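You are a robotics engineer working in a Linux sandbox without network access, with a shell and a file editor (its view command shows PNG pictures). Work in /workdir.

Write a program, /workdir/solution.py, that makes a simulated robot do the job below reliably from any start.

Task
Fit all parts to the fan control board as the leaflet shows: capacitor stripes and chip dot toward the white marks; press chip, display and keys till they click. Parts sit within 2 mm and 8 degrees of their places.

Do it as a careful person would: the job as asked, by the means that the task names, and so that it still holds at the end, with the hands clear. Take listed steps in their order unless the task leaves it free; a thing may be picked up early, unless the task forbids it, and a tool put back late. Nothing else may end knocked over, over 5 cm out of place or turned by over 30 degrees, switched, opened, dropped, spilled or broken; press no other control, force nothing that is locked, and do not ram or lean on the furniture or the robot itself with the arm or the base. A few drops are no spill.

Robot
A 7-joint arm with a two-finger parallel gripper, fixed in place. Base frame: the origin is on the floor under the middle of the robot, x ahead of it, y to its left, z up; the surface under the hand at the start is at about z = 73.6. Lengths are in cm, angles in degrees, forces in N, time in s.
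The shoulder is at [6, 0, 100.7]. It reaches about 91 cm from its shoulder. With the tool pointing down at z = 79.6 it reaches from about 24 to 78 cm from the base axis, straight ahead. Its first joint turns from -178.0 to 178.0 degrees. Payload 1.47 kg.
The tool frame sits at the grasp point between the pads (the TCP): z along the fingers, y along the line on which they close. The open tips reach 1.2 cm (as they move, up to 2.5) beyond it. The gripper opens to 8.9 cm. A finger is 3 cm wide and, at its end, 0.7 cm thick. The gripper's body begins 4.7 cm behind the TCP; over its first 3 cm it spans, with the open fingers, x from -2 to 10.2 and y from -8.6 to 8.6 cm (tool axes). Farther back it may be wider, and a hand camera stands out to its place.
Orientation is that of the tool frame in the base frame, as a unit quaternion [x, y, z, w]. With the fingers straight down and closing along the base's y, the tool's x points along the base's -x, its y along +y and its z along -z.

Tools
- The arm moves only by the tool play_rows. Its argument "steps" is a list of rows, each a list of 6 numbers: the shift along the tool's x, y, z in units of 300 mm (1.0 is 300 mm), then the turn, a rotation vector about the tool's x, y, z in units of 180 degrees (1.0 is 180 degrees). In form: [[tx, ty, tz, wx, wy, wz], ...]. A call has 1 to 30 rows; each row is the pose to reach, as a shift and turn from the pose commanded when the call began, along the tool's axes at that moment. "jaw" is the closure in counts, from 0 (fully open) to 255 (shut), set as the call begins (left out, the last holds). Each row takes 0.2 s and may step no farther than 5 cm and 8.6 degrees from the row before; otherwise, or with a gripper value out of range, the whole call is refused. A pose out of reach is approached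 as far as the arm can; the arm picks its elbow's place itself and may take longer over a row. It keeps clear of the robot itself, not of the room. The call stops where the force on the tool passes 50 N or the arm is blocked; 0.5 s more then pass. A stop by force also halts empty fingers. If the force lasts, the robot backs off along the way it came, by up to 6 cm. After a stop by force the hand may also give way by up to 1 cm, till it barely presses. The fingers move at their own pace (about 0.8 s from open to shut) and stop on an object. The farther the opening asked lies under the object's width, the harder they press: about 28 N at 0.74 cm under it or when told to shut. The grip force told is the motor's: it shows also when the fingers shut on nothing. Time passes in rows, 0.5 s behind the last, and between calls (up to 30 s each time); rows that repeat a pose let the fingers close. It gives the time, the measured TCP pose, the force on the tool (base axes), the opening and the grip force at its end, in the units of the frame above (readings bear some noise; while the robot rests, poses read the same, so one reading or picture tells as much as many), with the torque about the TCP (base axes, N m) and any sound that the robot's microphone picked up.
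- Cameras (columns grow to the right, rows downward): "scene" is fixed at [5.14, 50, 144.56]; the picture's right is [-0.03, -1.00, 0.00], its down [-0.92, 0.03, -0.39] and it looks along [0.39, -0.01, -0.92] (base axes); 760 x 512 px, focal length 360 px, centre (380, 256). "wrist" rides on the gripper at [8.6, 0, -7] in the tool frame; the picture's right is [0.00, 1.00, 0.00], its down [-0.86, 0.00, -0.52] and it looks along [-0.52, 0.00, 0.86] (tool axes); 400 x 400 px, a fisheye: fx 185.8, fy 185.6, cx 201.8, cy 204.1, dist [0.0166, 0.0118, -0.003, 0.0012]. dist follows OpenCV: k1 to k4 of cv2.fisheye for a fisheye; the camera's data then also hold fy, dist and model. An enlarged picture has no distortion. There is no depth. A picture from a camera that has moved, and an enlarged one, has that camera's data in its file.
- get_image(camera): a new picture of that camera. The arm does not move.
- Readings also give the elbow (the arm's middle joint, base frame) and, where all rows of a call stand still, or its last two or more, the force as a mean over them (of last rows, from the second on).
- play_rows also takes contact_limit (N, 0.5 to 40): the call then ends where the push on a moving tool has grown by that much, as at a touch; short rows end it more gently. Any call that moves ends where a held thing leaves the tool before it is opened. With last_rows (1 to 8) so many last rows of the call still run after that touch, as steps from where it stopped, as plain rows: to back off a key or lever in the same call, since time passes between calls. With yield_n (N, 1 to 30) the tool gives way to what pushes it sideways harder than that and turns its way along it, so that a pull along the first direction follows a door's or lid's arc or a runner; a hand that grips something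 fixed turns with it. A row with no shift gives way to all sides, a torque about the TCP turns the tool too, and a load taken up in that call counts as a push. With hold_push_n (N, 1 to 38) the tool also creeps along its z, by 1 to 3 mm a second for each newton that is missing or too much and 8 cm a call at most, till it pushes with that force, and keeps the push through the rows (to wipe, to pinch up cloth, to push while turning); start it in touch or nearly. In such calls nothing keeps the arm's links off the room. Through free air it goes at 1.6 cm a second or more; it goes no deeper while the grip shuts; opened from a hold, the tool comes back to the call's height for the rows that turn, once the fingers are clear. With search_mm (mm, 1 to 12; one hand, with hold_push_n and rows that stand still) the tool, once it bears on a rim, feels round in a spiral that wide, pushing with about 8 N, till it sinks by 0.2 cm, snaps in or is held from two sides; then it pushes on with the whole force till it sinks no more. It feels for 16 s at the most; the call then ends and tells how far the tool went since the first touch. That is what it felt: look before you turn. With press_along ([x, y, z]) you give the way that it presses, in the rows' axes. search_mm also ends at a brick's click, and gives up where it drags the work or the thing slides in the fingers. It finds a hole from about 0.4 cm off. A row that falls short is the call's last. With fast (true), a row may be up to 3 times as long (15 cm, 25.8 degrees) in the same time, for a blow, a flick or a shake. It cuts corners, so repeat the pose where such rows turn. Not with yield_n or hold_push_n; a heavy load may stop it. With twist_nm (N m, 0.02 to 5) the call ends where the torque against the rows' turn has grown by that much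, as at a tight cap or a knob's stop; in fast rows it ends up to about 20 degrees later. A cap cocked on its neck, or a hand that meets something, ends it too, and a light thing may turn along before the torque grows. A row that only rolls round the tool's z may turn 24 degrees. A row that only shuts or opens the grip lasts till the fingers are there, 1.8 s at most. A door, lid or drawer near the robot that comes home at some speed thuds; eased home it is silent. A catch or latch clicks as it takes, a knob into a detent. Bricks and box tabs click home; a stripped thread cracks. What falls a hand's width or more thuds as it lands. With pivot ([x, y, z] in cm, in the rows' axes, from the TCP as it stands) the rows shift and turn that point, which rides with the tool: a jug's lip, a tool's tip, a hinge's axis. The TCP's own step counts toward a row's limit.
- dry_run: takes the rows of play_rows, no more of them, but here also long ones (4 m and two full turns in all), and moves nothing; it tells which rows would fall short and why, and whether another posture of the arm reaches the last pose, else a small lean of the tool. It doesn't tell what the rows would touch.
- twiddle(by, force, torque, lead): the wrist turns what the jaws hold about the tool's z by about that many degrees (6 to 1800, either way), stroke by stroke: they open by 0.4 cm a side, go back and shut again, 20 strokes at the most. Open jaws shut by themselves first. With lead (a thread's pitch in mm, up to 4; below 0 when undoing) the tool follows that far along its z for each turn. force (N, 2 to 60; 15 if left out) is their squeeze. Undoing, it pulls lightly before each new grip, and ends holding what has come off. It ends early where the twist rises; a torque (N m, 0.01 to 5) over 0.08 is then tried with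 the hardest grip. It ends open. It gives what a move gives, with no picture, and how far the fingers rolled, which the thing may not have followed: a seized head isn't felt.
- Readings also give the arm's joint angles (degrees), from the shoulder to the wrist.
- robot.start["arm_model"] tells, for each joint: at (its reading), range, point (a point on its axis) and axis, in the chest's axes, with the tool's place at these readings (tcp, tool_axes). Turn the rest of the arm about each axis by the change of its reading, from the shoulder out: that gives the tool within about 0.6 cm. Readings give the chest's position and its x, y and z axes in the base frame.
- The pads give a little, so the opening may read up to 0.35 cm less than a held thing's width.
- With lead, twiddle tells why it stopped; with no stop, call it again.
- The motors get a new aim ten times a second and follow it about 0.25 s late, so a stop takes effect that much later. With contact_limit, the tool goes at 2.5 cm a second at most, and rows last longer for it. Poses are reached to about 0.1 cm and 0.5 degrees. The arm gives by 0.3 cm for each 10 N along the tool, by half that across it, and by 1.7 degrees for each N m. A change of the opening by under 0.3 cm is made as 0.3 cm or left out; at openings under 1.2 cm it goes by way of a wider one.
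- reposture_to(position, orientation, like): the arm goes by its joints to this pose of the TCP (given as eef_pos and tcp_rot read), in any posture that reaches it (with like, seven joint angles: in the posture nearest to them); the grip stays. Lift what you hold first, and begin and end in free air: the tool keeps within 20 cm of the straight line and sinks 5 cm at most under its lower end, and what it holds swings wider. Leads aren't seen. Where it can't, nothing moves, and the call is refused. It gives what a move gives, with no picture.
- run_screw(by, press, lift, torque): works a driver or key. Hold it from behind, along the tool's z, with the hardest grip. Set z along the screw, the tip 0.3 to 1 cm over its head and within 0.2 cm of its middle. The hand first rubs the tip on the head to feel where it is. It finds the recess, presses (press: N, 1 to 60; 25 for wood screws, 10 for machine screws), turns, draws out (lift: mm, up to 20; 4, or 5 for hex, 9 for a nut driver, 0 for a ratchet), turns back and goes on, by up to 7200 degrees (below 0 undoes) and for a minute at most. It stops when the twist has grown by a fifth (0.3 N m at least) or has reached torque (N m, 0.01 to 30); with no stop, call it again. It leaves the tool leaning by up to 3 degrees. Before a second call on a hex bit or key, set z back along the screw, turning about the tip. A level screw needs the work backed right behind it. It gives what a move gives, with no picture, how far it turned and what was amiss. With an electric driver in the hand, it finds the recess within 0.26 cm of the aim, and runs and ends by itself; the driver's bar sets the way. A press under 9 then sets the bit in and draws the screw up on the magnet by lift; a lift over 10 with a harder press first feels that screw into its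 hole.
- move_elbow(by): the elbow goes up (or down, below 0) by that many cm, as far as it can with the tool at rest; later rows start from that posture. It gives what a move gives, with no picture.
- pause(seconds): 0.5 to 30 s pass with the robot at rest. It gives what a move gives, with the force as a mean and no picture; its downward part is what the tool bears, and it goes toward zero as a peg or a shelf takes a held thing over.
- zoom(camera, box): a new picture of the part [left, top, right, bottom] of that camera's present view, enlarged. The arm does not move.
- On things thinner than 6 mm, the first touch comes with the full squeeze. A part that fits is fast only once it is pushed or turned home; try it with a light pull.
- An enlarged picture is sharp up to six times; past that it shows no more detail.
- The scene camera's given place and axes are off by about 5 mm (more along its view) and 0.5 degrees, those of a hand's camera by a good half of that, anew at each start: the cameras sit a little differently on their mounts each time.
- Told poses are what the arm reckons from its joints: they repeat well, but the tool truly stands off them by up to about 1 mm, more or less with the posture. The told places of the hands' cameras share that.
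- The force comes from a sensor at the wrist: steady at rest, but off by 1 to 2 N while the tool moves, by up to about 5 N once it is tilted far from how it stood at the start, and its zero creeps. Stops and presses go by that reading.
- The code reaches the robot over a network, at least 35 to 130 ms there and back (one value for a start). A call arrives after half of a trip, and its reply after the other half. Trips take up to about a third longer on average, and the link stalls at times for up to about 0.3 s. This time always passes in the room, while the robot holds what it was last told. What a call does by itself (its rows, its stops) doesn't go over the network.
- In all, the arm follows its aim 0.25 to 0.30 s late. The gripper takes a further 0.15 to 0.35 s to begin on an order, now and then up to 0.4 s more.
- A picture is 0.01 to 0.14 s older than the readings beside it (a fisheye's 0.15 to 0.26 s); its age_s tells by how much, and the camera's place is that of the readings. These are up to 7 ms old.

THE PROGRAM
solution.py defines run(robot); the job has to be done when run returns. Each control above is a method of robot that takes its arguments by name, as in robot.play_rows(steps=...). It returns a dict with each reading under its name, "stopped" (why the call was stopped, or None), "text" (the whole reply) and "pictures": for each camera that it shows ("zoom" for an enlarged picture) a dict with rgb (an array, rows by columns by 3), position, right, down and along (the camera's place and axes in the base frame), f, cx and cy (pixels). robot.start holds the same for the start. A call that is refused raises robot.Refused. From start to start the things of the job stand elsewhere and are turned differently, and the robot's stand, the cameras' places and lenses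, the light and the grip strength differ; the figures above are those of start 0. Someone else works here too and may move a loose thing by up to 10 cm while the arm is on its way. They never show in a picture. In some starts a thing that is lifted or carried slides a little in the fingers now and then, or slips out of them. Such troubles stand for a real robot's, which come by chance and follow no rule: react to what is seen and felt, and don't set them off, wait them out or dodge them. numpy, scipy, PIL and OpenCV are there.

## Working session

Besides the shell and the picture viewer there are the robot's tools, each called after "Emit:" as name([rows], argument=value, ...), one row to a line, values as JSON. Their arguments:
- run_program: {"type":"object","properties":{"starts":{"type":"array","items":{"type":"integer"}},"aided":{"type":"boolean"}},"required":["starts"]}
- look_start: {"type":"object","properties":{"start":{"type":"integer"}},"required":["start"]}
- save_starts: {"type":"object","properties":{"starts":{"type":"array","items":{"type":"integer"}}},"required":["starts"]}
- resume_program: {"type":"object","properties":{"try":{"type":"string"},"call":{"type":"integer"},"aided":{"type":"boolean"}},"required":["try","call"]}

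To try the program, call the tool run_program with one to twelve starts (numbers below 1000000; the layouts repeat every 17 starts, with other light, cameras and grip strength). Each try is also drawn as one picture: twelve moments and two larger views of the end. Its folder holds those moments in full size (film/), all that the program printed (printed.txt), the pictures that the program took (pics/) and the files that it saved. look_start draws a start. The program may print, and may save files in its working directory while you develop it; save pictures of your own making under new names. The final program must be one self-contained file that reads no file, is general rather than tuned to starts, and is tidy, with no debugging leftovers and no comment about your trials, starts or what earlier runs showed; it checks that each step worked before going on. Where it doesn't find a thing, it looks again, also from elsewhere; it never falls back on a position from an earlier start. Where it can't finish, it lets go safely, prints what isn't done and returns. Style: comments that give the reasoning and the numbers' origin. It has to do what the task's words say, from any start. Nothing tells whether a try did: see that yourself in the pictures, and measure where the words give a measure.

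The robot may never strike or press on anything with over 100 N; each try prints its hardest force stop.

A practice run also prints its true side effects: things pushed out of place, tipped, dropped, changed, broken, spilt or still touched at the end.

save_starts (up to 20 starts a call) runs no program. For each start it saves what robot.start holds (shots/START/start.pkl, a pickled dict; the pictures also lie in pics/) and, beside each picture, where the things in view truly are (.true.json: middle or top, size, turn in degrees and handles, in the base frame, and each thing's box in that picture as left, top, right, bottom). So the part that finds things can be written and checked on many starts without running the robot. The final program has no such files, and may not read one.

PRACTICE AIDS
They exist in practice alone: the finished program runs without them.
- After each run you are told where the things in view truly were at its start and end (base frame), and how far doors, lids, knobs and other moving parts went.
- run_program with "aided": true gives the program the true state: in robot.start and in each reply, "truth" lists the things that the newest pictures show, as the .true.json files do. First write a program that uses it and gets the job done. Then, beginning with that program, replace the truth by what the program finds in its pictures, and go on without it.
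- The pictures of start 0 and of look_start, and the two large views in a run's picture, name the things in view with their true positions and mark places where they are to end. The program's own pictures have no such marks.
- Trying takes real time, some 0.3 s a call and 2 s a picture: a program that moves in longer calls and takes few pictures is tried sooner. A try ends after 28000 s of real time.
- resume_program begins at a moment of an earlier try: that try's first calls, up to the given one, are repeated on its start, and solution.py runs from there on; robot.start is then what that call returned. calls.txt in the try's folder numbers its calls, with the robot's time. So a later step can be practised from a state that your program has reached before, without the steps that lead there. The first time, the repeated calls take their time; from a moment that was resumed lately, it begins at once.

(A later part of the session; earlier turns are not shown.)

Emit:
run_program(starts=[56,61,63,64,54,59,66,67,52,53,60,65], aided=true)

```text
start 56: the program ran to its end; ended at 2259 s after 1650 calls; force stops 0; side effects: none; picture: runs/036_start56/film.png
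truly, at the start (base frame, cm): fan control board middle [35.6, 41.3, 75.5], turned -48.0 degrees; round buzzer middle [18.2, 67.1, 75.3], turned -166.0 degrees; terminal strip middle [9.7, 59.6, 75.4], turned -42.0 degrees; blue relay middle [13.3, 63.7, 75.4], turned -42.0 degrees; blue relay middle [17.2, 60.2, 75.4], turned -42.0 degrees; blue relay middle [21.2, 56.7, 75.4], turned -42.0 degrees; small purple capacitor middle [56.5, 25.4, 75.6], turned 138.0 degrees; small purple capacitor middle [60.5, 21.9, 75.6], turned -42.0 degrees; tall brown capacitor middle [31.9, 26.0, 74.3], turned -82.0 degrees; tall brown capacitor middle [52.5, 29.0, 75.9], turned 138.0 degrees; yellow filter capacitor middle [6.6, 73.9, 74.0], turned -104.0 degrees; copper choke middle [8.6, 44.8, 74.2], turned 39.0 degrees; finned board cooler middle [69.7, 21.4, 74.3], turned -31.0 degrees; grey motor capacitor middle [50.5, 0.4, 74.2], turned 74.0 degrees; small transformer middle [-1.9, 61.6, 75.1], turned 76.0 degrees; long chip middle [17.6, 52.6, 74.9], turned -42.0 degrees
truly, at the end (base frame, cm): fan control board middle [35.6, 41.4, 75.5], turned -48.0 degrees; round buzzer middle [32.2, 39.8, 77.0], turned -45.0 degrees; terminal strip middle [31.4, 51.4, 77.2], turned 132.0 degrees; blue relay middle [28.7, 49.0, 77.2], turned -48.0 degrees; blue relay middle [31.1, 46.4, 77.2], turned -46.0 degrees; blue relay middle [33.5, 43.8, 77.2], turned -49.0 degrees; small purple capacitor middle [40.4, 36.1, 77.4], turned -47.0 degrees; small purple capacitor middle [42.5, 33.8, 77.4], turned -49.0 degrees; tall brown capacitor middle [35.7, 41.0, 77.7], turned -49.0 degrees; tall brown capacitor middle [38.1, 38.4, 77.7], turned -46.0 degrees; yellow filter capacitor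 middle [34.1, 48.5, 77.4], turned 132.0 degrees; copper choke middle [36.5, 45.8, 77.4], turned 132.0 degrees; finned board cooler middle [42.2, 39.5, 77.7], turned 132.0 degrees; grey motor capacitor middle [45.2, 36.2, 77.6], turned 132.0 degrees; small transformer middle [39.2, 42.8, 77.8], turned -48.0 degrees; long chip middle [29.4, 43.0, 77.2], turned -48.0 degrees
buzzer: it sticks in the foam
All parts are fitted.

start 61: the program ran to its end; ended at 3439 s after 2289 calls; force stops 0; side effects: none; picture: runs/036_start61/film.png
truly, at the start (base frame, cm): fan control board middle [37.2, 45.8, 76.9], turned -46.0 degrees; round buzzer middle [1.5, 71.4, 75.6], turned -166.0 degrees; terminal strip middle [12.2, 65.9, 76.8], turned -45.0 degrees; blue relay middle [16.0, 69.7, 76.8], turned -45.0 degrees; blue relay middle [19.7, 65.9, 76.8], turned -45.0 degrees; blue relay middle [23.4, 62.1, 76.8], turned -45.0 degrees; small purple capacitor middle [55.2, 30.0, 77.1], turned -79.0 degrees; small purple capacitor middle [60.3, 24.8, 77.1], turned -45.0 degrees; tall brown capacitor middle [38.9, 26.2, 75.7], turned -96.0 degrees; tall brown capacitor middle [52.8, 32.4, 77.4], turned 135.0 degrees; yellow filter capacitor middle [24.4, 81.3, 75.5], turned 50.0 degrees; copper choke middle [14.6, 76.8, 75.7], turned -174.0 degrees; finned board cooler middle [63.1, 11.9, 75.7], turned 121.0 degrees; grey motor capacitor middle [44.4, 13.6, 75.6], turned -149.0 degrees; small transformer middle [8.4, 52.5, 76.6], turned -125.0 degrees; long chip middle [19.6, 58.3, 76.4], turned -45.0 degrees
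truly, at the end (base frame, cm): fan control board middle [37.2, 46.0, 76.9], turned -46.0 degrees; round buzzer middle [33.8, 44.4, 78.5], turned 134.0 degrees; terminal strip middle [32.7, 55.9, 78.6], turned 135.0 degrees; blue relay middle [34.9, 48.4, 78.6], turned -46.0 degrees; blue relay middle [32.5, 50.9, 78.6], turned -46.0 degrees; blue relay middle [30.1, 53.5, 78.6], turned -46.0 degrees; small purple capacitor middle [44.2, 38.6, 78.9], turned -48.0 degrees; small purple capacitor middle [42.1, 40.9, 78.9], turned -45.0 degrees; tall brown capacitor middle [37.2, 45.6, 79.2], turned -45.0 degrees; tall brown capacitor middle [39.7, 43.1, 79.2], turned -47.0 degrees; yellow filter capacitor middle [35.5, 53.1, 78.8], turned -46.0 degrees; copper choke middle [37.9, 50.4, 78.8], turned 133.0 degrees; finned board cooler middle [43.8, 44.3, 79.1], turned -46.0 degrees; grey motor capacitor middle [46.9, 41.1, 79.1], turned 134.0 degrees; small transformer middle [40.7, 47.5, 79.3], turned -46.0 degrees; long chip middle [30.9, 47.4, 78.7], turned -46.0 degrees
red key: the fingers missed it
purple capacitor: it sticks in the foam
purple capacitor: stopped on the way down (stopped in row 1: the force on the tool changed by as much as was asked; the commanded pose now lies on the row's line, as far along as the tool got)
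brown capacitor: it is not where it was seen
grey capacitor: held like this, it cannot reach its seat
All parts are fitted.

start 63: the program ran to its end; ended at 3237 s after 2361 calls; force stops 0; side effects: none; picture: runs/036_start63/film.png
truly, at the start (base frame, cm): fan control board middle [52.6, 8.4, 75.8], turned -96.0 degrees; round buzzer middle [56.6, 43.3, 75.5], turned 112.0 degrees; terminal strip middle [45.9, 39.7, 75.7], turned -87.0 degrees; blue relay middle [51.3, 39.9, 75.7], turned -87.0 degrees; blue relay middle [51.6, 34.7, 75.7], turned -87.0 degrees; blue relay middle [51.9, 29.4, 75.7], turned -87.0 degrees; small purple capacitor middle [54.2, -17.7, 76.0], turned 93.0 degrees; small purple capacitor middle [54.5, -23.0, 76.0], turned -87.0 degrees; tall brown capacitor middle [54.9, -30.6, 74.6], turned -28.0 degrees; tall brown capacitor middle [54.0, -12.4, 76.3], turned 93.0 degrees; yellow filter capacitor middle [57.3, 29.0, 76.0], turned 25.0 degrees; copper choke middle [51.6, 48.0, 74.6], turned 86.0 degrees; finned board cooler middle [70.8, -21.1, 74.6], turned -28.0 degrees; grey motor capacitor middle [45.9, -32.1, 74.5], turned 148.0 degrees; small transformer middle [64.0, 39.5, 75.5], turned -152.0 degrees; long chip middle [46.5, 29.1, 75.3], turned -87.0 degrees
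truly, at the end (base frame, cm): fan control board middle [52.6, 8.4, 75.8], turned -96.0 degrees; round buzzer middle [49.1, 10.0, 77.4], turned 83.0 degrees; terminal strip middle [57.3, 18.2, 77.5], turned 84.0 degrees; blue relay middle [53.7, 18.7, 77.5], turned -97.0 degrees; blue relay middle [53.3, 15.2, 77.5], turned -97.0 degrees; blue relay middle [52.9, 11.7, 77.6], turned -96.0 degrees; small purple capacitor middle [51.8, 1.4, 77.8], turned -95.0 degrees; small purple capacitor middle [51.5, -1.7, 77.8], turned -98.0 degrees; tall brown capacitor middle [52.0, 4.6, 78.1], turned -95.0 degrees; tall brown capacitor middle [52.3, 8.1, 78.1], turned -96.0 degrees; yellow filter capacitor middle [56.8, 14.2, 77.7], turned 84.0 degrees; copper choke middle [56.5, 10.7, 77.7], turned 85.0 degrees; finned board cooler middle [55.5, 2.3, 78.0], turned 84.0 degrees; grey motor capacitor middle [55.0, -2.1, 78.0], turned 84.0 degrees; small transformer middle [56.0, 6.7, 78.2], turned -96.0 degrees; long chip middle [49.6, 14.2, 77.6], turned -96.0 degrees
buzzer: it sticks in the foam
buzzer: it sticks in the foam
yellow capacitor: it sticks in the foam
All parts are fitted.

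start 64: the program ran to its end; ended at 2739 s after 1877 calls; force stops 0; side effects: none; picture: runs/036_start64/film.png
truly, at the start (base frame, cm): fan control board middle [47.1, 2.3, 76.6], turned -104.0 degrees; round buzzer middle [38.4, 42.8, 75.4], turned -99.0 degrees; terminal strip middle [42.5, 34.5, 76.5], turned -92.0 degrees; blue relay middle [47.9, 34.3, 76.5], turned -92.0 degrees; blue relay middle [47.8, 29.0, 76.5], turned -92.0 degrees; blue relay middle [47.6, 23.7, 76.5], turned -92.0 degrees; small purple capacitor middle [46.1, -21.5, 76.8], turned -58.0 degrees; small purple capacitor middle [45.9, -28.7, 76.8], turned -92.0 degrees; tall brown capacitor middle [39.0, -33.4, 75.4], turned -3.0 degrees; tall brown capacitor middle [46.2, -18.1, 77.1], turned 88.0 degrees; yellow filter capacitor middle [60.3, 34.5, 75.2], turned -74.0 degrees; copper choke middle [43.0, 42.4, 75.4], turned 86.0 degrees; finned board cooler middle [51.2, -35.8, 75.4], turned -30.0 degrees; grey motor capacitor middle [31.6, -2.9, 75.3], turned -19.0 degrees; small transformer middle [55.3, 43.1, 76.3], turned -16.0 degrees; long chip middle [42.2, 23.9, 76.1], turned -92.0 degrees
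truly, at the end (base frame, cm): fan control board middle [47.2, 2.3, 76.6], turned -104.0 degrees; round buzzer middle [44.0, 4.4, 78.2], turned -106.0 degrees; terminal strip middle [53.2, 11.4, 78.3], turned -104.0 degrees; blue relay middle [48.0, 5.5, 78.3], turned -104.0 degrees; blue relay middle [48.8, 8.9, 78.4], turned -104.0 degrees; blue relay middle [49.7, 12.3, 78.4], turned -104.0 degrees; small purple capacitor middle [44.7, -7.6, 78.6], turned -104.0 degrees; small purple capacitor middle [45.5, -4.6, 78.6], turned -104.0 degrees; tall brown capacitor middle [46.9, 2.1, 78.9], turned -105.0 degrees; tall brown capacitor middle [46.0, -1.3, 78.9], turned -104.0 degrees; yellow filter capacitor middle [52.1, 7.6, 78.5], turned -104.0 degrees; copper choke middle [51.3, 4.1, 78.5], turned 76.0 degrees; finned board cooler middle [49.3, -4.2, 78.8], turned 76.0 degrees; grey motor capacitor middle [48.2, -8.5, 78.8], turned 75.0 degrees; small transformer middle [50.3, 0.2, 79.0], turned -104.0 degrees; long chip middle [45.0, 8.4, 78.4], turned -104.0 degrees
purple capacitor: stopped on the way down (stopped in row 3: the held thing left the tool; the commanded pose is now the measured one)
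purple capacitor: it sticks in the foam
purple capacitor: stopped on the way down (stopped in row 1: the force on the tool changed by as much as was asked; the commanded pose now lies on the row's line, as far along as the tool got)
transformer: stopped on the way (the held thing left the tool; the commanded pose is now the measured one)
All parts are fitted.

start 54: the program ran to its end; ended at 2235 s after 1686 calls; force stops 0; side effects: none; picture: runs/036_start54/film.png
truly, at the start (base frame, cm): fan control board middle [44.7, 44.4, 75.7], turned -56.0 degrees; round buzzer middle [12.1, 75.9, 74.4], turned 120.0 degrees; terminal strip middle [20.0, 63.8, 75.6], turned -49.0 degrees; blue relay middle [24.0, 67.4, 75.6], turned -49.0 degrees; blue relay middle [27.5, 63.4, 75.6], turned -49.0 degrees; blue relay middle [31.0, 59.4, 75.6], turned -49.0 degrees; small purple capacitor middle [62.1, 24.0, 75.8], turned 131.0 degrees; small purple capacitor middle [65.6, 20.0, 75.8], turned -49.0 degrees; tall brown capacitor middle [46.4, 23.7, 74.4], turned -137.0 degrees; tall brown capacitor middle [58.6, 28.0, 76.1], turned 131.0 degrees; yellow filter capacitor middle [35.2, 74.0, 74.2], turned 93.0 degrees; copper choke middle [42.8, 76.5, 74.4], turned -121.0 degrees; finned board cooler middle [41.9, 24.3, 74.5], turned 98.0 degrees; grey motor capacitor middle [65.2, 11.8, 74.4], turned 74.0 degrees; small transformer middle [20.7, 47.2, 75.3], turned -54.0 degrees; long chip middle [27.0, 55.8, 75.1], turned -49.0 degrees
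truly, at the end (base frame, cm): fan control board middle [44.8, 44.5, 75.7], turned -56.0 degrees; round buzzer middle [41.1, 43.4, 77.2], turned -57.0 degrees; terminal strip middle [42.0, 55.0, 77.4], turned -56.0 degrees; blue relay middle [39.0, 53.0, 77.4], turned -56.0 degrees; blue relay middle [42.9, 47.2, 77.4], turned -56.0 degrees; blue relay middle [41.0, 50.1, 77.4], turned -56.0 degrees; small purple capacitor middle [48.8, 38.6, 77.6], turned -57.0 degrees; small purple capacitor middle [50.5, 36.0, 77.6], turned -57.0 degrees; tall brown capacitor middle [44.8, 44.1, 77.9], turned -56.0 degrees; tall brown capacitor middle [46.8, 41.2, 77.9], turned -56.0 degrees; yellow filter capacitor middle [44.2, 51.7, 77.6], turned 124.0 degrees; copper choke middle [46.2, 48.7, 77.6], turned 124.0 degrees; finned board cooler middle [51.0, 41.7, 77.9], turned 124.0 degrees; grey motor capacitor middle [53.5, 38.0, 77.8], turned -56.0 degrees; small transformer middle [48.5, 45.4, 78.0], turned -56.0 degrees; long chip middle [38.8, 46.9, 77.4], turned -56.0 degrees
white key: it is not where it was seen
All parts are fitted.

start 59: the program ran to its end; ended at 2585 s after 1793 calls; force stops 0; side effects: none; picture: runs/036_start59/film.png
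truly, at the start (base frame, cm): fan control board middle [41.0, 47.7, 76.5], turned -40.0 degrees; round buzzer middle [4.2, 65.2, 75.2], turned 154.0 degrees; terminal strip middle [15.2, 65.9, 76.4], turned -40.0 degrees; blue relay middle [18.6, 70.0, 76.4], turned -40.0 degrees; blue relay middle [22.7, 66.6, 76.4], turned -40.0 degrees; blue relay middle [26.8, 63.2, 76.4], turned -40.0 degrees; small purple capacitor middle [62.8, 32.9, 76.6], turned 140.0 degrees; small purple capacitor middle [66.9, 29.5, 76.6], turned -40.0 degrees; tall brown capacitor middle [31.3, 26.7, 75.3], turned 180.0 degrees; tall brown capacitor middle [58.8, 36.3, 76.9], turned 140.0 degrees; yellow filter capacitor middle [24.3, 52.2, 75.0], turned 170.0 degrees; copper choke middle [14.2, 74.1, 75.2], turned -122.0 degrees; finned board cooler middle [45.7, 24.0, 75.3], turned -31.0 degrees; grey motor capacitor middle [42.3, 65.5, 75.2], turned -41.0 degrees; small transformer middle [27.1, 79.9, 76.1], turned -68.0 degrees; long chip middle [23.3, 59.1, 75.9], turned -40.0 degrees
truly, at the end (base frame, cm): fan control board middle [43.8, 49.1, 76.5], turned -40.0 degrees; round buzzer middle [40.5, 47.1, 78.0], turned -39.0 degrees; terminal strip middle [38.2, 58.4, 78.2], turned -40.0 degrees; blue relay middle [35.9, 55.7, 78.2], turned -40.0 degrees; blue relay middle [41.2, 51.2, 78.2], turned -39.0 degrees; blue relay middle [38.6, 53.5, 78.2], turned -40.0 degrees; small purple capacitor middle [49.2, 44.5, 78.4], turned -42.0 degrees; small purple capacitor middle [51.5, 42.5, 78.4], turned -41.0 degrees; tall brown capacitor middle [43.9, 48.7, 78.7], turned -40.0 degrees; tall brown capacitor middle [46.6, 46.4, 78.7], turned -39.0 degrees; yellow filter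 capacitor middle [41.3, 55.9, 78.4], turned -40.0 degrees; copper choke middle [44.0, 53.5, 78.4], turned -40.0 degrees; finned board cooler middle [50.5, 48.1, 78.7], turned 140.0 degrees; grey motor capacitor middle [53.9, 45.2, 78.6], turned -40.0 degrees; small transformer middle [47.1, 51.0, 78.8], turned -40.0 degrees; long chip middle [37.3, 49.8, 78.2], turned -40.0 degrees
Looking around: the board is not where it was seen
brown capacitor: it does not go into its holes
All parts are fitted.

start 66: the simulator could not run this start; take another

start 67: the program ran to its end; ended at 2180 s after 1516 calls; force stops 0; side effects: none; picture: runs/036_start67/film.png
truly, at the start (base frame, cm): fan control board middle [46.3, 5.5, 76.4], turned 73.0 degrees; round buzzer middle [35.5, 21.9, 75.1], turned 39.0 degrees; terminal strip middle [49.5, 37.2, 76.3], turned -97.0 degrees; blue relay middle [54.9, 36.6, 76.3], turned -97.0 degrees; blue relay middle [54.3, 31.3, 76.3], turned -97.0 degrees; blue relay middle [53.7, 26.0, 76.3], turned -97.0 degrees; small purple capacitor middle [48.2, -20.7, 76.5], turned 83.0 degrees; small purple capacitor middle [47.6, -26.0, 76.5], turned -97.0 degrees; tall brown capacitor middle [32.0, -0.1, 75.2], turned 176.0 degrees; tall brown capacitor middle [48.8, -15.5, 76.8], turned 83.0 degrees; yellow filter capacitor middle [38.3, 27.9, 75.3], turned -157.0 degrees; copper choke middle [58.4, 19.8, 75.2], turned -1.0 degrees; finned board cooler middle [63.8, -33.6, 75.2], turned -97.0 degrees; grey motor capacitor middle [43.1, -32.4, 75.1], turned -153.0 degrees; small transformer middle [48.3, 50.0, 76.0], turned 129.0 degrees; long chip middle [48.3, 26.7, 75.8], turned -97.0 degrees
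truly, at the end (base frame, cm): fan control board middle [46.3, 5.6, 76.4], turned 73.0 degrees; round buzzer middle [49.4, 3.4, 77.9], turned 73.0 degrees; terminal strip middle [39.9, -3.2, 78.1], turned 73.0 degrees; blue relay middle [45.4, 2.4, 78.1], turned 73.0 degrees; blue relay middle [43.3, -4.3, 78.1], turned 73.0 degrees; blue relay middle [44.4, -1.0, 78.1], turned 73.0 degrees; small purple capacitor middle [48.4, 12.3, 78.3], turned 72.0 degrees; small purple capacitor middle [49.3, 15.3, 78.3], turned 71.0 degrees; tall brown capacitor middle [46.6, 5.8, 78.6], turned 73.0 degrees; tall brown capacitor middle [47.6, 9.1, 78.6], turned 73.0 degrees; yellow filter capacitor middle [41.0, 0.5, 78.3], turned 73.0 degrees; copper choke middle [42.1, 4.0, 78.3], turned -107.0 degrees; finned board cooler middle [44.6, 12.2, 78.6], turned -107.0 degrees; grey motor capacitor middle [45.8, 16.3, 78.5], turned -107.0 degrees; small transformer middle [43.3, 7.9, 78.7], turned 73.0 degrees; long chip middle [48.2, -0.7, 78.1], turned 73.0 degrees
brown capacitor: it slipped out of the fingers
yellow capacitor: held like this, it cannot reach its seat
All parts are fitted.

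start 52: the program ran to its end; ended at 2081 s after 1484 calls; force stops 0; side effects: none; picture: runs/036_start52/film.png
truly, at the start (base frame, cm): fan control board middle [35.9, 45.8, 76.0], turned -45.0 degrees; round buzzer middle [25.9, 76.7, 74.8], turned 140.0 degrees; terminal strip middle [10.7, 65.9, 75.9], turned -43.0 degrees; blue relay middle [14.3, 69.8, 76.0], turned -43.0 degrees; blue relay middle [18.2, 66.2, 76.0], turned -43.0 degrees; blue relay middle [22.1, 62.6, 76.0], turned -43.0 degrees; tall brown capacitor middle [33.7, 30.9, 74.8], turned -14.0 degrees; tall brown capacitor middle [52.8, 34.2, 76.5], turned 137.0 degrees; yellow filter capacitor middle [-2.0, 62.2, 74.6], turned 1.0 degrees; copper choke middle [31.9, 65.8, 74.8], turned -131.0 degrees; finned board cooler middle [26.9, 25.2, 74.8], turned 154.0 degrees; grey motor capacitor middle [49.6, 48.3, 74.7], turned -113.0 degrees; small transformer middle [4.3, 70.7, 75.7], turned 164.0 degrees; long chip middle [18.5, 58.6, 75.5], turned -43.0 degrees; two-digit display middle [14.6, 62.3, 75.7], turned -43.0 degrees; capacitor foam pad middle [54.8, 28.6, 74.7], turned -43.0 degrees
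truly, at the end (base frame, cm): fan control board middle [35.9, 45.8, 76.0], turned -45.0 degrees; round buzzer middle [32.5, 44.2, 77.6], turned 134.0 degrees; terminal strip middle [31.3, 55.7, 77.7], turned 135.0 degrees; blue relay middle [31.2, 50.7, 77.8], turned -46.0 degrees; blue relay middle [33.6, 48.2, 77.8], turned -46.0 degrees; blue relay middle [28.7, 53.2, 77.8], turned -45.0 degrees; small purple capacitor middle [40.9, 40.8, 78.0], turned -45.0 degrees; small purple capacitor middle [43.1, 38.6, 78.0], turned -46.0 degrees; tall brown capacitor middle [36.0, 45.5, 78.3], turned -46.0 degrees; tall brown capacitor middle [38.4, 43.0, 78.3], turned -43.0 degrees; yellow filter capacitor middle [34.1, 52.9, 77.9], turned -45.0 degrees; copper choke middle [36.6, 50.3, 77.9], turned 136.0 degrees; finned board cooler middle [42.6, 44.3, 78.2], turned 134.0 degrees; grey motor capacitor middle [45.7, 41.1, 78.2], turned 135.0 degrees; small transformer middle [39.4, 47.5, 78.4], turned -45.0 degrees; long chip middle [29.6, 47.2, 77.8], turned -45.0 degrees
All parts are fitted.

start 53: the program ran to its end; ended at 2199 s after 1560 calls; force stops 0; side effects: none; picture: runs/036_start53/film.png
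truly, at the start (base frame, cm): fan control board middle [50.9, 11.1, 76.6], turned -80.0 degrees; round buzzer middle [55.7, 50.9, 75.3], turned -30.0 degrees; terminal strip middle [45.5, 42.7, 76.5], turned -87.0 degrees; blue relay middle [50.9, 43.0, 76.5], turned -87.0 degrees; blue relay middle [51.2, 37.7, 76.5], turned -87.0 degrees; blue relay middle [51.5, 32.4, 76.5], turned -87.0 degrees; small purple capacitor middle [54.0, -14.6, 76.8], turned 93.0 degrees; small purple capacitor middle [54.3, -19.9, 76.8], turned -87.0 degrees; tall brown capacitor middle [74.0, -16.5, 75.4], turned -13.0 degrees; tall brown capacitor middle [53.7, -9.3, 77.1], turned 93.0 degrees; yellow filter capacitor middle [33.8, 47.1, 75.2], turned 116.0 degrees; copper choke middle [53.3, 56.7, 75.4], turned 15.0 degrees; finned board cooler middle [33.2, -11.4, 75.4], turned -113.0 degrees; grey motor capacitor middle [65.4, -32.2, 75.3], turned -49.0 degrees; small transformer middle [45.7, 51.3, 76.3], turned 76.0 degrees; long chip middle [46.1, 32.1, 76.1], turned -87.0 degrees
truly, at the end (base frame, cm): fan control board middle [50.9, 11.2, 76.6], turned -80.0 degrees; round buzzer middle [47.2, 11.7, 78.2], turned 103.0 degrees; terminal strip middle [52.7, 22.0, 78.3], turned 100.0 degrees; blue relay middle [49.1, 21.4, 78.3], turned -81.0 degrees; blue relay middle [50.4, 14.5, 78.3], turned -80.0 degrees; blue relay middle [49.8, 17.9, 78.3], turned -80.0 degrees; small purple capacitor middle [52.2, 4.2, 78.6], turned -80.0 degrees; small purple capacitor middle [52.7, 1.2, 78.6], turned -79.0 degrees; tall brown capacitor middle [50.8, 10.9, 78.9], turned -80.0 degrees; tall brown capacitor middle [51.4, 7.4, 78.9], turned -80.0 degrees; yellow filter capacitor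 middle [53.4, 18.0, 78.5], turned -80.0 degrees; copper choke middle [54.0, 14.5, 78.5], turned 98.0 degrees; finned board cooler middle [55.5, 6.2, 78.8], turned 100.0 degrees; grey motor capacitor middle [56.3, 1.8, 78.8], turned 100.0 degrees; small transformer middle [54.7, 10.6, 79.0], turned -80.0 degrees; long chip middle [46.4, 15.9, 78.4], turned -80.0 degrees
buzzer: it does not go into its holes
All parts are fitted.

start 60: the program ran to its end; ended at 2167 s after 1495 calls; force stops 0; side effects: none; picture: runs/036_start60/film.png
truly, at the start (base frame, cm): fan control board middle [40.6, 5.9, 76.5], turned -9.0 degrees; round buzzer middle [34.8, 48.3, 75.2], turned -86.0 degrees; terminal strip middle [40.9, 35.4, 76.4], turned -89.0 degrees; blue relay middle [46.3, 35.5, 76.4], turned -89.0 degrees; blue relay middle [46.4, 30.2, 76.4], turned -89.0 degrees; blue relay middle [46.5, 24.9, 76.4], turned -89.0 degrees; small purple capacitor middle [47.4, -22.2, 76.6], turned 91.0 degrees; small purple capacitor middle [47.5, -27.5, 76.6], turned -89.0 degrees; tall brown capacitor middle [31.1, -37.5, 75.3], turned 45.0 degrees; tall brown capacitor middle [47.3, -16.9, 76.9], turned 91.0 degrees; yellow filter capacitor middle [44.9, 46.4, 75.0], turned -61.0 degrees; copper choke middle [36.9, 39.9, 75.2], turned -14.0 degrees; finned board cooler middle [40.8, -36.7, 75.3], turned -150.0 degrees; grey motor capacitor middle [59.1, -19.1, 75.2], turned -47.0 degrees; small transformer middle [57.0, 44.8, 76.1], turned -145.0 degrees; long chip middle [41.1, 24.8, 75.9], turned -89.0 degrees
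truly, at the end (base frame, cm): fan control board middle [40.6, 5.9, 76.5], turned -9.0 degrees; round buzzer middle [38.8, 2.6, 78.0], turned -8.0 degrees; terminal strip middle [31.0, 11.2, 78.2], turned 171.0 degrees; blue relay middle [33.9, 7.0, 78.2], turned -9.0 degrees; blue relay middle [37.4, 6.5, 78.2], turned -9.0 degrees; blue relay middle [30.5, 7.6, 78.2], turned -9.0 degrees; small purple capacitor middle [47.6, 4.8, 78.4], turned -10.0 degrees; small purple capacitor middle [50.7, 4.3, 78.4], turned -10.0 degrees; tall brown capacitor middle [40.9, 5.7, 78.7], turned -11.0 degrees; tall brown capacitor middle [44.3, 5.1, 78.7], turned -9.0 degrees; yellow filter capacitor middle [34.9, 10.5, 78.4], turned -9.0 degrees; copper choke middle [38.5, 9.9, 78.4], turned 168.0 degrees; finned board cooler middle [46.9, 8.5, 78.7], turned 170.0 degrees; grey motor capacitor middle [51.3, 7.8, 78.6], turned 171.0 degrees; small transformer middle [42.5, 9.3, 78.8], turned -9.0 degrees; long chip middle [34.7, 3.2, 78.2], turned -9.0 degrees
All parts are fitted.

start 65: the program ran to its end; ended at 1948 s after 1368 calls; force stops 0; side effects: none; picture: runs/036_start65/film.png
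truly, at the start (base frame, cm): fan control board middle [44.4, 9.7, 75.8], turned 2.0 degrees; round buzzer middle [52.2, 49.5, 74.5], turned -141.0 degrees; terminal strip middle [45.6, 39.1, 75.7], turned -91.0 degrees; blue relay middle [51.0, 39.1, 75.7], turned -91.0 degrees; blue relay middle [50.9, 33.8, 75.7], turned -91.0 degrees; blue relay middle [50.9, 28.5, 75.7], turned -91.0 degrees; small purple capacitor middle [50.2, -18.6, 75.9], turned 89.0 degrees; small purple capacitor middle [50.1, -23.9, 75.9], turned -91.0 degrees; tall brown capacitor middle [36.5, -30.9, 74.6], turned 20.0 degrees; tall brown capacitor middle [50.3, -13.3, 76.2], turned 89.0 degrees; yellow filter capacitor middle [35.9, 29.5, 74.4], turned -90.0 degrees; copper choke middle [47.1, 45.3, 74.5], turned 84.0 degrees; finned board cooler middle [30.4, -24.0, 74.6], turned 178.0 degrees; grey motor capacitor middle [45.5, -7.8, 74.5], turned 160.0 degrees; small transformer middle [34.3, 47.0, 75.4], turned -63.0 degrees; long chip middle [45.5, 28.5, 75.2], turned -91.0 degrees
truly, at the end (base frame, cm): fan control board middle [44.5, 9.7, 75.8], turned 2.0 degrees; round buzzer middle [43.4, 6.1, 77.3], turned -177.0 degrees; terminal strip middle [34.0, 12.9, 77.5], turned 2.0 degrees; blue relay middle [37.6, 9.4, 77.6], turned 2.0 degrees; blue relay middle [41.2, 9.6, 77.5], turned 2.0 degrees; blue relay middle [34.2, 9.3, 77.5], turned 2.0 degrees; small purple capacitor middle [51.6, 10.0, 77.7], turned 1.0 degrees; small purple capacitor middle [54.6, 10.1, 77.7], turned 2.0 degrees; tall brown capacitor middle [44.8, 9.5, 78.0], turned 1.0 degrees; tall brown capacitor middle [48.3, 9.7, 78.0], turned 4.0 degrees; yellow filter capacitor middle [38.0, 13.0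, 77.7], turned 2.0 degrees; copper choke middle [41.6, 13.2, 77.7], turned -175.0 degrees; finned board cooler middle [50.1, 13.5, 78.0], turned -177.0 degrees; grey motor capacitor middle [54.5, 13.7, 77.9], turned 1.0 degrees; small transformer middle [45.6, 13.4, 78.1], turned 2.0 degrees; long chip middle [39.2, 5.9, 77.5], turned 2.0 degrees
relay: held like this, it cannot reach its seat
All parts are fitted.
```

```bash
cd /workdir; ls runs/036_start61 | grep -v -E '\.pkl?$'; ls runs/036_start61/film; for s in 56 61 63 64 54 59 67 52 53 60 65; do echo "== $s: $(grep -c 'pressed' runs/036_start$s/log.txt) presses; $(tail -1 runs/036_start$s/log.txt)"; grep -E 'review|REFUSED|POSTURE|thud|stopped [^N]' runs/036_start$s/log.txt | cut -c1-200; done; ls runs/036_start66* 2>/dev/null | head -3; tail -5 runs/036_start66/log.txt
```

```text
calls.txt
film
film.png
log.txt
pics
printed.txt
solution.py
00_0s.png
01_77s.png
02_177s.png
03_345s.png
04_648s.png
05_886s.png
06_1211s.png
07_1652s.png
08_2258s.png
09_2638s.png
10_3083s.png
11_3439s.png
== 56: 21 presses; [1645 2259s/3887 v405] end
[188 219s/283 v91] POSTURE [ 78.27   1.99  -0.73 126.94   0.03  51.08  -0.05] [63.5, 2.1, 14.0, 126.7, -0.8, 51.3, 0.6]
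[1166 1573s/2303 v319] REFUSED reposture_to it found no way there; nothing moved [  31.88   14.71   -0.1   142.41  -71.31  -29.81 -145.7 ] [35.18 39.08 85.28]
[1388 1902s/2985 v354] REFUSED reposture_to it found no way there; nothing moved [  59.93   12.72   -0.01  131.09  -32.28   14.44 -132.55] [32.55 47.13 84.87]
[1441 1978s/3196 v362] REFUSED reposture_to it found no way there; nothing moved [ 42.58 -20.     0.   120.     0.    80.     0.35] [ 33.68  25.43 107.06]
[1441 1978s/3196 v362] REFUSED reposture_to it found no way there; nothing moved [ 32.84  -2.3    0.4  143.15  19.7    9.35   0.67] [48.79 26.64 90.78]
[1515 2087s/3397 v375] REFUSED reposture_to it found no way there; nothing moved [ 17.02  52.99   0.64  71.58 -41.25  29.77  20.9 ] [81.   19.77 83.3 ]
[1601 2204s/3744 v392]   review relay False 0.67
[1610 2215s/3755 v395]   review relay False 0.67
== 61: 20 presses; [2281 3439s/5072 v561] end
[1124 1528s/2186 v338] PRINT purple capacitor: stopped on the way down (stopped in row 1: the force on the tool changed by as much as was asked; the commanded pose now lies on the row's line, as far a
[1274 1768s/2514 v365] REFUSED reposture_to it found no way there; nothing moved [ 55.04  10.08   0.08 131.76  50.12  16.34 108.75] [36.92 43.87 86.35]
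[1426 2017s/2983 v388] POSTURE [ 89.91   1.92   0.17 137.3   -0.01  40.78  18.8 ] [77.5, 1.8, 12.4, 137.6, -0.8, 40.6, 19.4]
[1433 2032s/2999 v390] POSTURE [ 71.84   2.05  -0.73 128.88   0.03  49.07 -23.  ] [58.2, 2.0, 13.2, 128.9, -0.9, 49.2, -22.1]
[1464 2080s/3045 v397] POSTURE [ 89.81   1.93   0.25 137.28  -0.01  40.79  18.8 ] [76.7, 2.1, 13.5, 137.1, -0.9, 41.0, 19.6]
[1530 2203s/3166 v412] POSTURE [ 89.57   1.97   0.48 137.24  -0.03  40.79  18.8 ] [77.5, 1.9, 12.4, 137.4, -0.6, 40.7, 19.1]
[1679 2472s/3449 v445] POSTURE [ 90.59   1.82  -0.55 137.42   0.03  40.76  18.8 ] [78.0, 1.9, 11.8, 137.4, -0.3, 40.7, 18.8]
[1754 2608s/3588 v461] REFUSED reposture_to it found no way there; nothing moved [ 53.06  -0.85  -1.5  135.5  -37.35  11.45   5.7 ] [38.55 43.51 94.92]
[1832 2732s/3810 v474] REFUSED reposture_to it found no way there; nothing moved [ 97.02   7.95   0.09 156.54  63.86 -33.17 158.95] [18.89 40.61 84.52]
[1833 2737s/3815 v474] REFUSED reposture_to it found no way there; nothing moved [ 97.02   7.95   0.09 156.54  63.86 -33.17 158.95] [18.89 40.61 84.52]
[1834 2739s/3819 v474] POSTURE [ 85.81   0.98   2.45 147.27  48.63  -4.64  76.07] [71.8, 0.9, 15.7, 148.1, 44.1, -4.7, 79.8]
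[1834 2739s/3819 v474] REFUSED reposture_to it found no way there; nothing moved [ 97.02   7.95   0.09 156.54  63.86 -33.17 158.95] [18.89 40.61 84.52]
[1865 2797s/3880 v480] REFUSED reposture_to it found no way there; nothing moved [ 77.13  -1.27  -0.11 167.17  11.23 -21.05  -4.75] [18.14 38.84 82.93]
[2185 3303s/4648 v541] REFUSED reposture_to it found no way there; nothing moved [  44.88   13.74    4.35  127.86  -14.04   13.9  -161.9 ] [42.55 43.12 86.63]
[2185 3303s/4649 v541] REFUSED reposture_to it found no way there; nothing moved [ 13.74  30.37   2.77 121.83 -44.97 -22.3  -72.05] [61.97 28.66 84.74]
[2272 3428s/5061 v558]   review terminal strip False 0.56
== 63: 20 presses; [2359 3237s/5094 v639] end
[136 150s/180 v68] POSTURE [-24.6    1.51  -0.97 126.98   0.03  51.51  -0.05] [-41.7, 1.6, 16.3, 126.8, -0.7, 51.6, 0.7]
[586 744s/966 v223] POSTURE [   1.44    1.37   -0.37  136.67    0.04   41.93 -112.8 ] [-13.0, 1.3, 14.1, 136.8, -0.5, 41.9, -112.3]
[602 767s/1005 v226] POSTURE [  1.43   0.17  -0.   136.16   0.    43.67   0.  ] [-10.9, 0.2, 12.4, 136.1, -0.1, 43.7, 0.0]
[842 1075s/1395 v296] POSTURE [  5.3    0.82   0.22 163.35 -49.75 -17.31  24.6 ] [17.5, 0.7, -11.8, 163.5, -49.4, -17.5, 24.3]
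[1103 1394s/1843 v391] POSTURE [  5.8    0.76  -0.48 163.43 -49.8  -17.35  24.6 ] [18.4, 0.6, -12.8, 163.5, -49.5, -17.3, 24.6]
[1694 2266s/3339 v490] REFUSED reposture_to it found no way there; nothing moved [ -60.5    32.55    6.76  105.31   73.99   65.2  -133.  ] [ 54.42 -35.11  87.41]
[1744 2360s/3443 v500] POSTURE [-71.82 -11.09   0.58 159.32   5.47  -8.67 -22.9 ] [-71.8, -10.9, 3.7, 158.7, 18.0, -8.4, -32.6]
[1817 2471s/3699 v509] REFUSED reposture_to it found no way there; nothing moved [36.08 41.27 -0.56 82.01 60.07 15.88 -7.95] [69.58 44.96 93.04]
[2340 3213s/5068 v633]   review chip False 0.21
[2349 3224s/5079 v636]   review buzzer False 0.35
[2359 3237s/5093 v639]   review buzzer True 0.29
== 64: 20 presses; [1875 2738s/4080 v490] end
[806 1152s/1613 v218]     play_rows heard None stopped stopped in row 3: the held thing left the tool; the commanded pose is now the measured one
[806 1152s/1613 v218] PRINT purple capacitor: stopped on the way down (stopped in row 3: the held thing left the tool; the commanded pose is now the measured one)
[1012 1434s/1960 v299] PRINT purple capacitor: stopped on the way down (stopped in row 1: the force on the tool changed by as much as was asked; the commanded pose now lies on the row's line, as far a
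[1113 1593s/2158 v316] REFUSED reposture_to it found no way there; nothing moved [-21.48 -11.45   0.   152.37  41.66  34.98  80.35] [43.13 -8.96 85.98]
[1549 2294s/3182 v401] REFUSED reposture_to it found no way there; nothing moved [ 19.5   18.35   0.06 111.64 -21.66  66.07 -44.5 ] [52.5   8.91 86.04]
[1709 2541s/3721 v428] POSTURE [  0.61   2.84  -0.33 131.67  -0.    45.27 104.1 ] [25.8, 27.1, -0.6, 98.0, -0.1, 54.4, 76.8]
[1709 2541s/3721 v428]     reposture_to heard None stopped the held thing left the tool; the commanded pose is now the measured one
[1709 2541s/3721 v428] PRINT transformer: stopped on the way (the held thing left the tool; the commanded pose is now the measured one)
[1835 2688s/3915 v480] POSTURE [-10.68   2.1   -0.24 133.82  34.63  47.9   68.45] [8.9, 2.2, -19.8, 133.8, 35.4, 48.3, 67.9]
[1851 2709s/3956 v483] POSTURE [  0.3    1.64  -0.   130.43   0.    47.93  90.  ] [15.0, 1.8, -14.6, 130.3, 0.2, 48.0, 89.9]
== 54: 20 presses; [1680 2234s/3829 v404] end
[1167 1477s/2398 v308] REFUSED reposture_to it found no way there; nothing moved [ 33.81  11.82  -3.44 150.27 -74.36 -43.37  23.  ] [28.5  38.12 87.62]
[1255 1622s/2554 v326] REFUSED reposture_to it found no way there; nothing moved [ 55.27  26.13  15.4  117.5   46.82   6.06  25.72] [29.66 57.5  83.92]
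[1487 1960s/3162 v368] REFUSED reposture_to it found no way there; nothing moved [  36.73   17.76    0.02  127.18  -22.3     4.1  -156.25] [51.79 36.95 85.94]
[1487 1960s/3163 v368] REFUSED reposture_to it found no way there; nothing moved [ 10.41  31.13   0.81 123.09 -38.3  -22.2  -70.83] [64.61 21.96 83.29]
[1563 2076s/3396 v381] REFUSED reposture_to it found no way there; nothing moved [ 19.41  10.41  -0.03 135.62  50.14  55.28  42.05] [38.63 24.44 81.96]
[1563 2076s/3396 v381] REFUSED reposture_to it found no way there; nothing moved [ 45.36  -6.29   5.49 151.86  74.42   8.19  -3.17] [36.32 30.83 86.15]
== 59: 20 presses; [1778 2584s/5257 v379] end
[92 98s/99 v43] POSTURE [ 33.72   2.59   0.58 107.32   1.46  55.14  -5.4 ] [51.2, 2.8, -17.3, 107.1, 2.8, 55.4, -6.4]
[590 791s/1033 v191]     play_rows heard snap stopped stopped in row 9: the force on the tool changed by as much as was asked; the commanded pose now lies on the row's line, as far along as the tool g
[946 1300s/1939 v245] REFUSED reposture_to it found no way there; nothing moved [ 17.58  27.39  -0.03 161.49 -48.84 -63.22  -7.35] [34.91 29.22 82.41]
[975 1351s/1998 v251] REFUSED reposture_to it found no way there; nothing moved [ 70.83  32.38  -0.9   98.48 -37.87  97.58 147.  ] [34.82 33.37 88.23]
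[1005 1402s/2052 v257] REFUSED reposture_to it found no way there; nothing moved [42.32 37.68  0.07 83.21 27.03 66.26 66.85] [45.08 47.67 86.18]
[1126 1586s/2671 v267] REFUSED reposture_to it found no way there; nothing moved [  16.52   21.     -0.15  133.38   71.31   71.2  -153.15] [36.61 29.6  82.08]
[1375 1969s/3670 v305] REFUSED reposture_to it found no way there; nothing moved [ 33.33   3.18   3.92 153.4    4.9   -2.54 -61.45] [42.38 26.81 82.47]
[1376 1972s/3673 v305] REFUSED reposture_to it found no way there; nothing moved [ 33.33   3.18   3.92 153.4    4.9   -2.54 -61.45] [42.38 26.81 82.47]
[1378 1974s/3677 v305] REFUSED reposture_to it found no way there; nothing moved [  38.36  -27.95    4.63  162.8    85.5    52.63 -125.  ] [21.69 34.26 94.13]
[1378 1974s/3677 v305] REFUSED reposture_to it found no way there; nothing moved [ 35.08 -12.42   4.97 158.    44.5   25.21 -92.65] [32.84 25.37 83.97]
[1426 2046s/3908 v312] REFUSED reposture_to it found no way there; nothing moved [ 68.9    6.56   0.1  140.48 -65.43  20.   -80.65] [24.02 43.71 82.78]
[1427 2048s/3912 v312] REFUSED reposture_to it found no way there; nothing moved [ 68.9    6.56   0.1  140.48 -65.43  20.   -80.65] [24.02 43.71 82.78]
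[1486 2144s/4011 v324] REFUSED reposture_to it found no way there; nothing moved [47.03 44.82 -0.01 73.45 33.33 67.27 73.1 ] [42.31 54.93 85.99]
[1615 2340s/4558 v348] REFUSED reposture_to it found no way there; nothing moved [ 58.71 -20.     0.   120.     0.    80.   -33.9 ] [ 25.52  32.12 107.06]
[1615 2340s/4559 v348] REFUSED reposture_to it found no way there; nothing moved [ 31.     1.25  -0.05 135.6  -30.35  16.65 -13.35] [51.18 27.22 91.5 ]
[1646 2390s/4614 v354] REFUSED reposture_to it found no way there; nothing moved [ 22.35 -20.     0.   120.     0.    80.    45.1 ] [ 40.76  14.29 107.06]
[1646 2390s/4614 v354] REFUSED reposture_to it found no way there; nothing moved [ 43.88  -1.3    0.9  141.1   23.75  15.    22.1 ] [41.71 34.88 89.83]
== 67: 20 presses; [1509 2180s/3439 v372] end
[342 449s/599 v137] POSTURE [  2.08   1.4   -0.89 134.57  -6.59  45.85 112.85] [15.7, 1.4, -14.6, 134.6, -5.9, 45.8, 112.3]
[358 470s/638 v140] POSTURE [ -0.99  -0.03   0.   136.17   0.    43.87  90.  ] [14.1, 0.0, -15.1, 136.3, -0.1, 43.8, 90.2]
[452 614s/822 v156] POSTURE [-20.69   3.04  -0.14 136.46  -2.49  45.2  -19.  ] [-7.9, 3.0, -12.9, 136.5, -1.7, 45.1, -19.6]
[577 803s/1104 v177] POSTURE [ 47.74   0.83   1.81 143.01 -33.69  48.84 131.05] [33.2, 0.7, 16.3, 143.1, -33.9, 48.7, 130.9]
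[877 1246s/1875 v224]     play_rows heard None stopped stopped in row 4: the held thing left the tool; the commanded pose is now the measured one
[1008 1419s/2059 v276] REFUSED reposture_to it found no way there; nothing moved [  3.96  -8.6   -8.51 165.77  98.69 -59.23 -27.  ] [ 24.13 -26.13  94.24]
[1184 1692s/2467 v308] REFUSED reposture_to it found no way there; nothing moved [ 28.44 -19.71  -0.71 136.06 -24.5   82.86 -47.  ] [36.37  4.99 97.87]
[1256 1801s/2660 v321] REFUSED reposture_to it found no way there; nothing moved [   0.78  -29.3    -0.01  172.74  -29.75   14.32 -134.6 ] [39.08  1.07 85.89]
[1257 1804s/2664 v321] REFUSED reposture_to it found no way there; nothing moved [   0.78  -29.3    -0.01  172.74  -29.75   14.32 -134.6 ] [39.08  1.07 85.89]
[1267 1817s/2683 v324] REFUSED reposture_to it found no way there; nothing moved [ 78.84  44.14  -0.03 126.39  52.29 -58.92  -8.25] [35.83 48.72 81.97]
[1267 1817s/2683 v324] REFUSED reposture_to it found no way there; nothing moved [ 41.87   5.17  -2.07 149.64  10.25 -20.36 -70.92] [47.87 31.22 89.78]
[1354 1951s/2926 v342] REFUSED reposture_to it found no way there; nothing moved [ 57.45  17.91   1.46 146.33  89.27 -48.45 -20.75] [43.57 16.96 85.75]
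== 52: 20 presses; [1482 2080s/4083 v339] end
[106 99s/120 v57] POSTURE [ 35.19   1.93  -0.77 125.85   0.03  52.22  -0.05] [14.1, 2.1, 20.6, 125.8, -1.0, 52.2, 0.8]
[548 706s/951 v179] REFUSED reposture_to it found no way there; nothing moved [  59.8     6.34   -0.09  134.66  -35.61   27.13 -104.6 ] [33.06 41.16 85.47]
[947 1266s/2149 v240] POSTURE [ 63.1    2.03   0.36 142.35   0.13  35.84 -66.9 ] [48.8, 2.0, 14.7, 142.4, -0.8, 35.7, -66.0]
[1105 1513s/2646 v269] REFUSED reposture_to it found no way there; nothing moved [ 47.29   1.9    3.05 138.5  -34.2    8.3   -6.9 ] [37.97 42.08 90.82]
== 53: 20 presses; [1557 2199s/3702 v341] end
[441 571s/776 v151] POSTURE [  3.31   1.65  -0.48 134.42   2.22  44.13 -99.05] [-11.1, 1.5, 14.1, 134.5, 1.5, 44.2, -98.4]
[457 592s/808 v154] POSTURE [  3.92   0.43  -0.   134.13   0.    45.44 -30.  ] [-9.1, 0.3, 13.1, 134.2, 0.0, 45.4, -30.0]
[667 904s/1296 v183] REFUSED reposture_to it found no way there; nothing moved [ 28.    -3.11  -0.09 162.71  35.67 -18.52 -20.1 ] [46.87 11.73 85.45]
[668 906s/1299 v183] REFUSED reposture_to it found no way there; nothing moved [ 28.    -3.11  -0.09 162.71  35.67 -18.52 -20.1 ] [46.87 11.73 85.45]
[706 957s/1369 v193]   review terminal strip False 0.64
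[1127 1564s/2427 v262] REFUSED reposture_to it found no way there; nothing moved [ -42.79    3.51  -18.92  129.51   63.85   70.38 -129.  ] [ 42.37 -28.63  94.51]
== 60: 20 presses; [1494 2167s/3542 v373] end
[1108 1581s/2214 v302] REFUSED reposture_to it found no way there; nothing moved [-39.74   4.03  -0.44 146.62 -54.58  -1.38 -10.73] [ 46.19 -25.2   84.51]
[1111 1587s/2223 v302] POSTURE [ 16.33   0.16   6.53 136.23 -22.75  61.23 -38.65] [-10.5, -0.1, 33.4, 136.2, -22.5, 61.4, -38.7]
[1483 2151s/3526 v370]   review terminal strip False 0.63
[1494 2167s/3542 v373]   review grey capacitor True 0.26
== 65: 20 presses; [1365 1948s/3263 v311] end
[218 282s/365 v99] POSTURE [ 39.61  -1.81   0.75 130.92   0.03  50.89  -0.05] [27.4, -1.9, 13.0, 130.8, 0.4, 51.0, -0.3]
[415 557s/752 v149] POSTURE [-22.88   1.36   0.03 141.25  -0.    37.39   7.15] [-6.3, 1.4, -16.6, 141.2, 0.9, 37.5, 6.5]
[522 705s/969 v168] POSTURE [  8.54  -1.5    0.   138.19   0.    43.31 -30.  ] [-7.9, -1.5, 16.3, 138.1, 1.0, 43.3, -30.7]
[955 1324s/2020 v235] REFUSED reposture_to it found no way there; nothing moved [ -76.3    22.25    0.09  127.69   67.21   65.49 -146.15] [ 33.26 -36.5   81.51]
[1025 1449s/2153 v250] REFUSED reposture_to it found no way there; nothing moved [-44.05  10.25  12.   137.28 -60.67   5.19  -6.2 ] [ 52.05 -22.82  84.35]
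[1143 1625s/2479 v270] REFUSED reposture_to it found no way there; nothing moved [ 31.55  13.93  -0.13 119.3  -16.91  73.1  -24.9 ] [42.46 14.97 85.28]
[1355 1933s/3247 v308]   review buzzer False 0.36
[1365 1948s/3263 v311]   review grey capacitor True 0.23
000_wide_views.pkl
001_wide_views.pkl
002_wide_views.pkl
[2022 2942s/18229 v456] ===== terminal strip (-10.3, 3.6, 0)
[2032 2956s/18323 v459]  id [456, 457, 458] [37.51 53.67 75.78] 0.36 terminal strip True T[-0.02 -0.08 -0.48] tilt 5/0 yaw 1
[2041 2968s/18407 v462]  id [456, 457, 458, 459, 460, 461] [37.51 53.67 75.78] 0.39 terminal strip True T[-0.02 -0.08 -0.46] tilt 5/0 yaw 0
[2054 2986s/18532 v467]   board False [ 0.   -0.01  0.  ] -0.02
[2088 3009s/18687 v488] POSTURE [ 28.88   1.27  -0.08 111.2    1.85  52.61  -6.6 ] [46.6, 1.1, -17.9, 111.5, 2.5, 52.3, -7.2]
```

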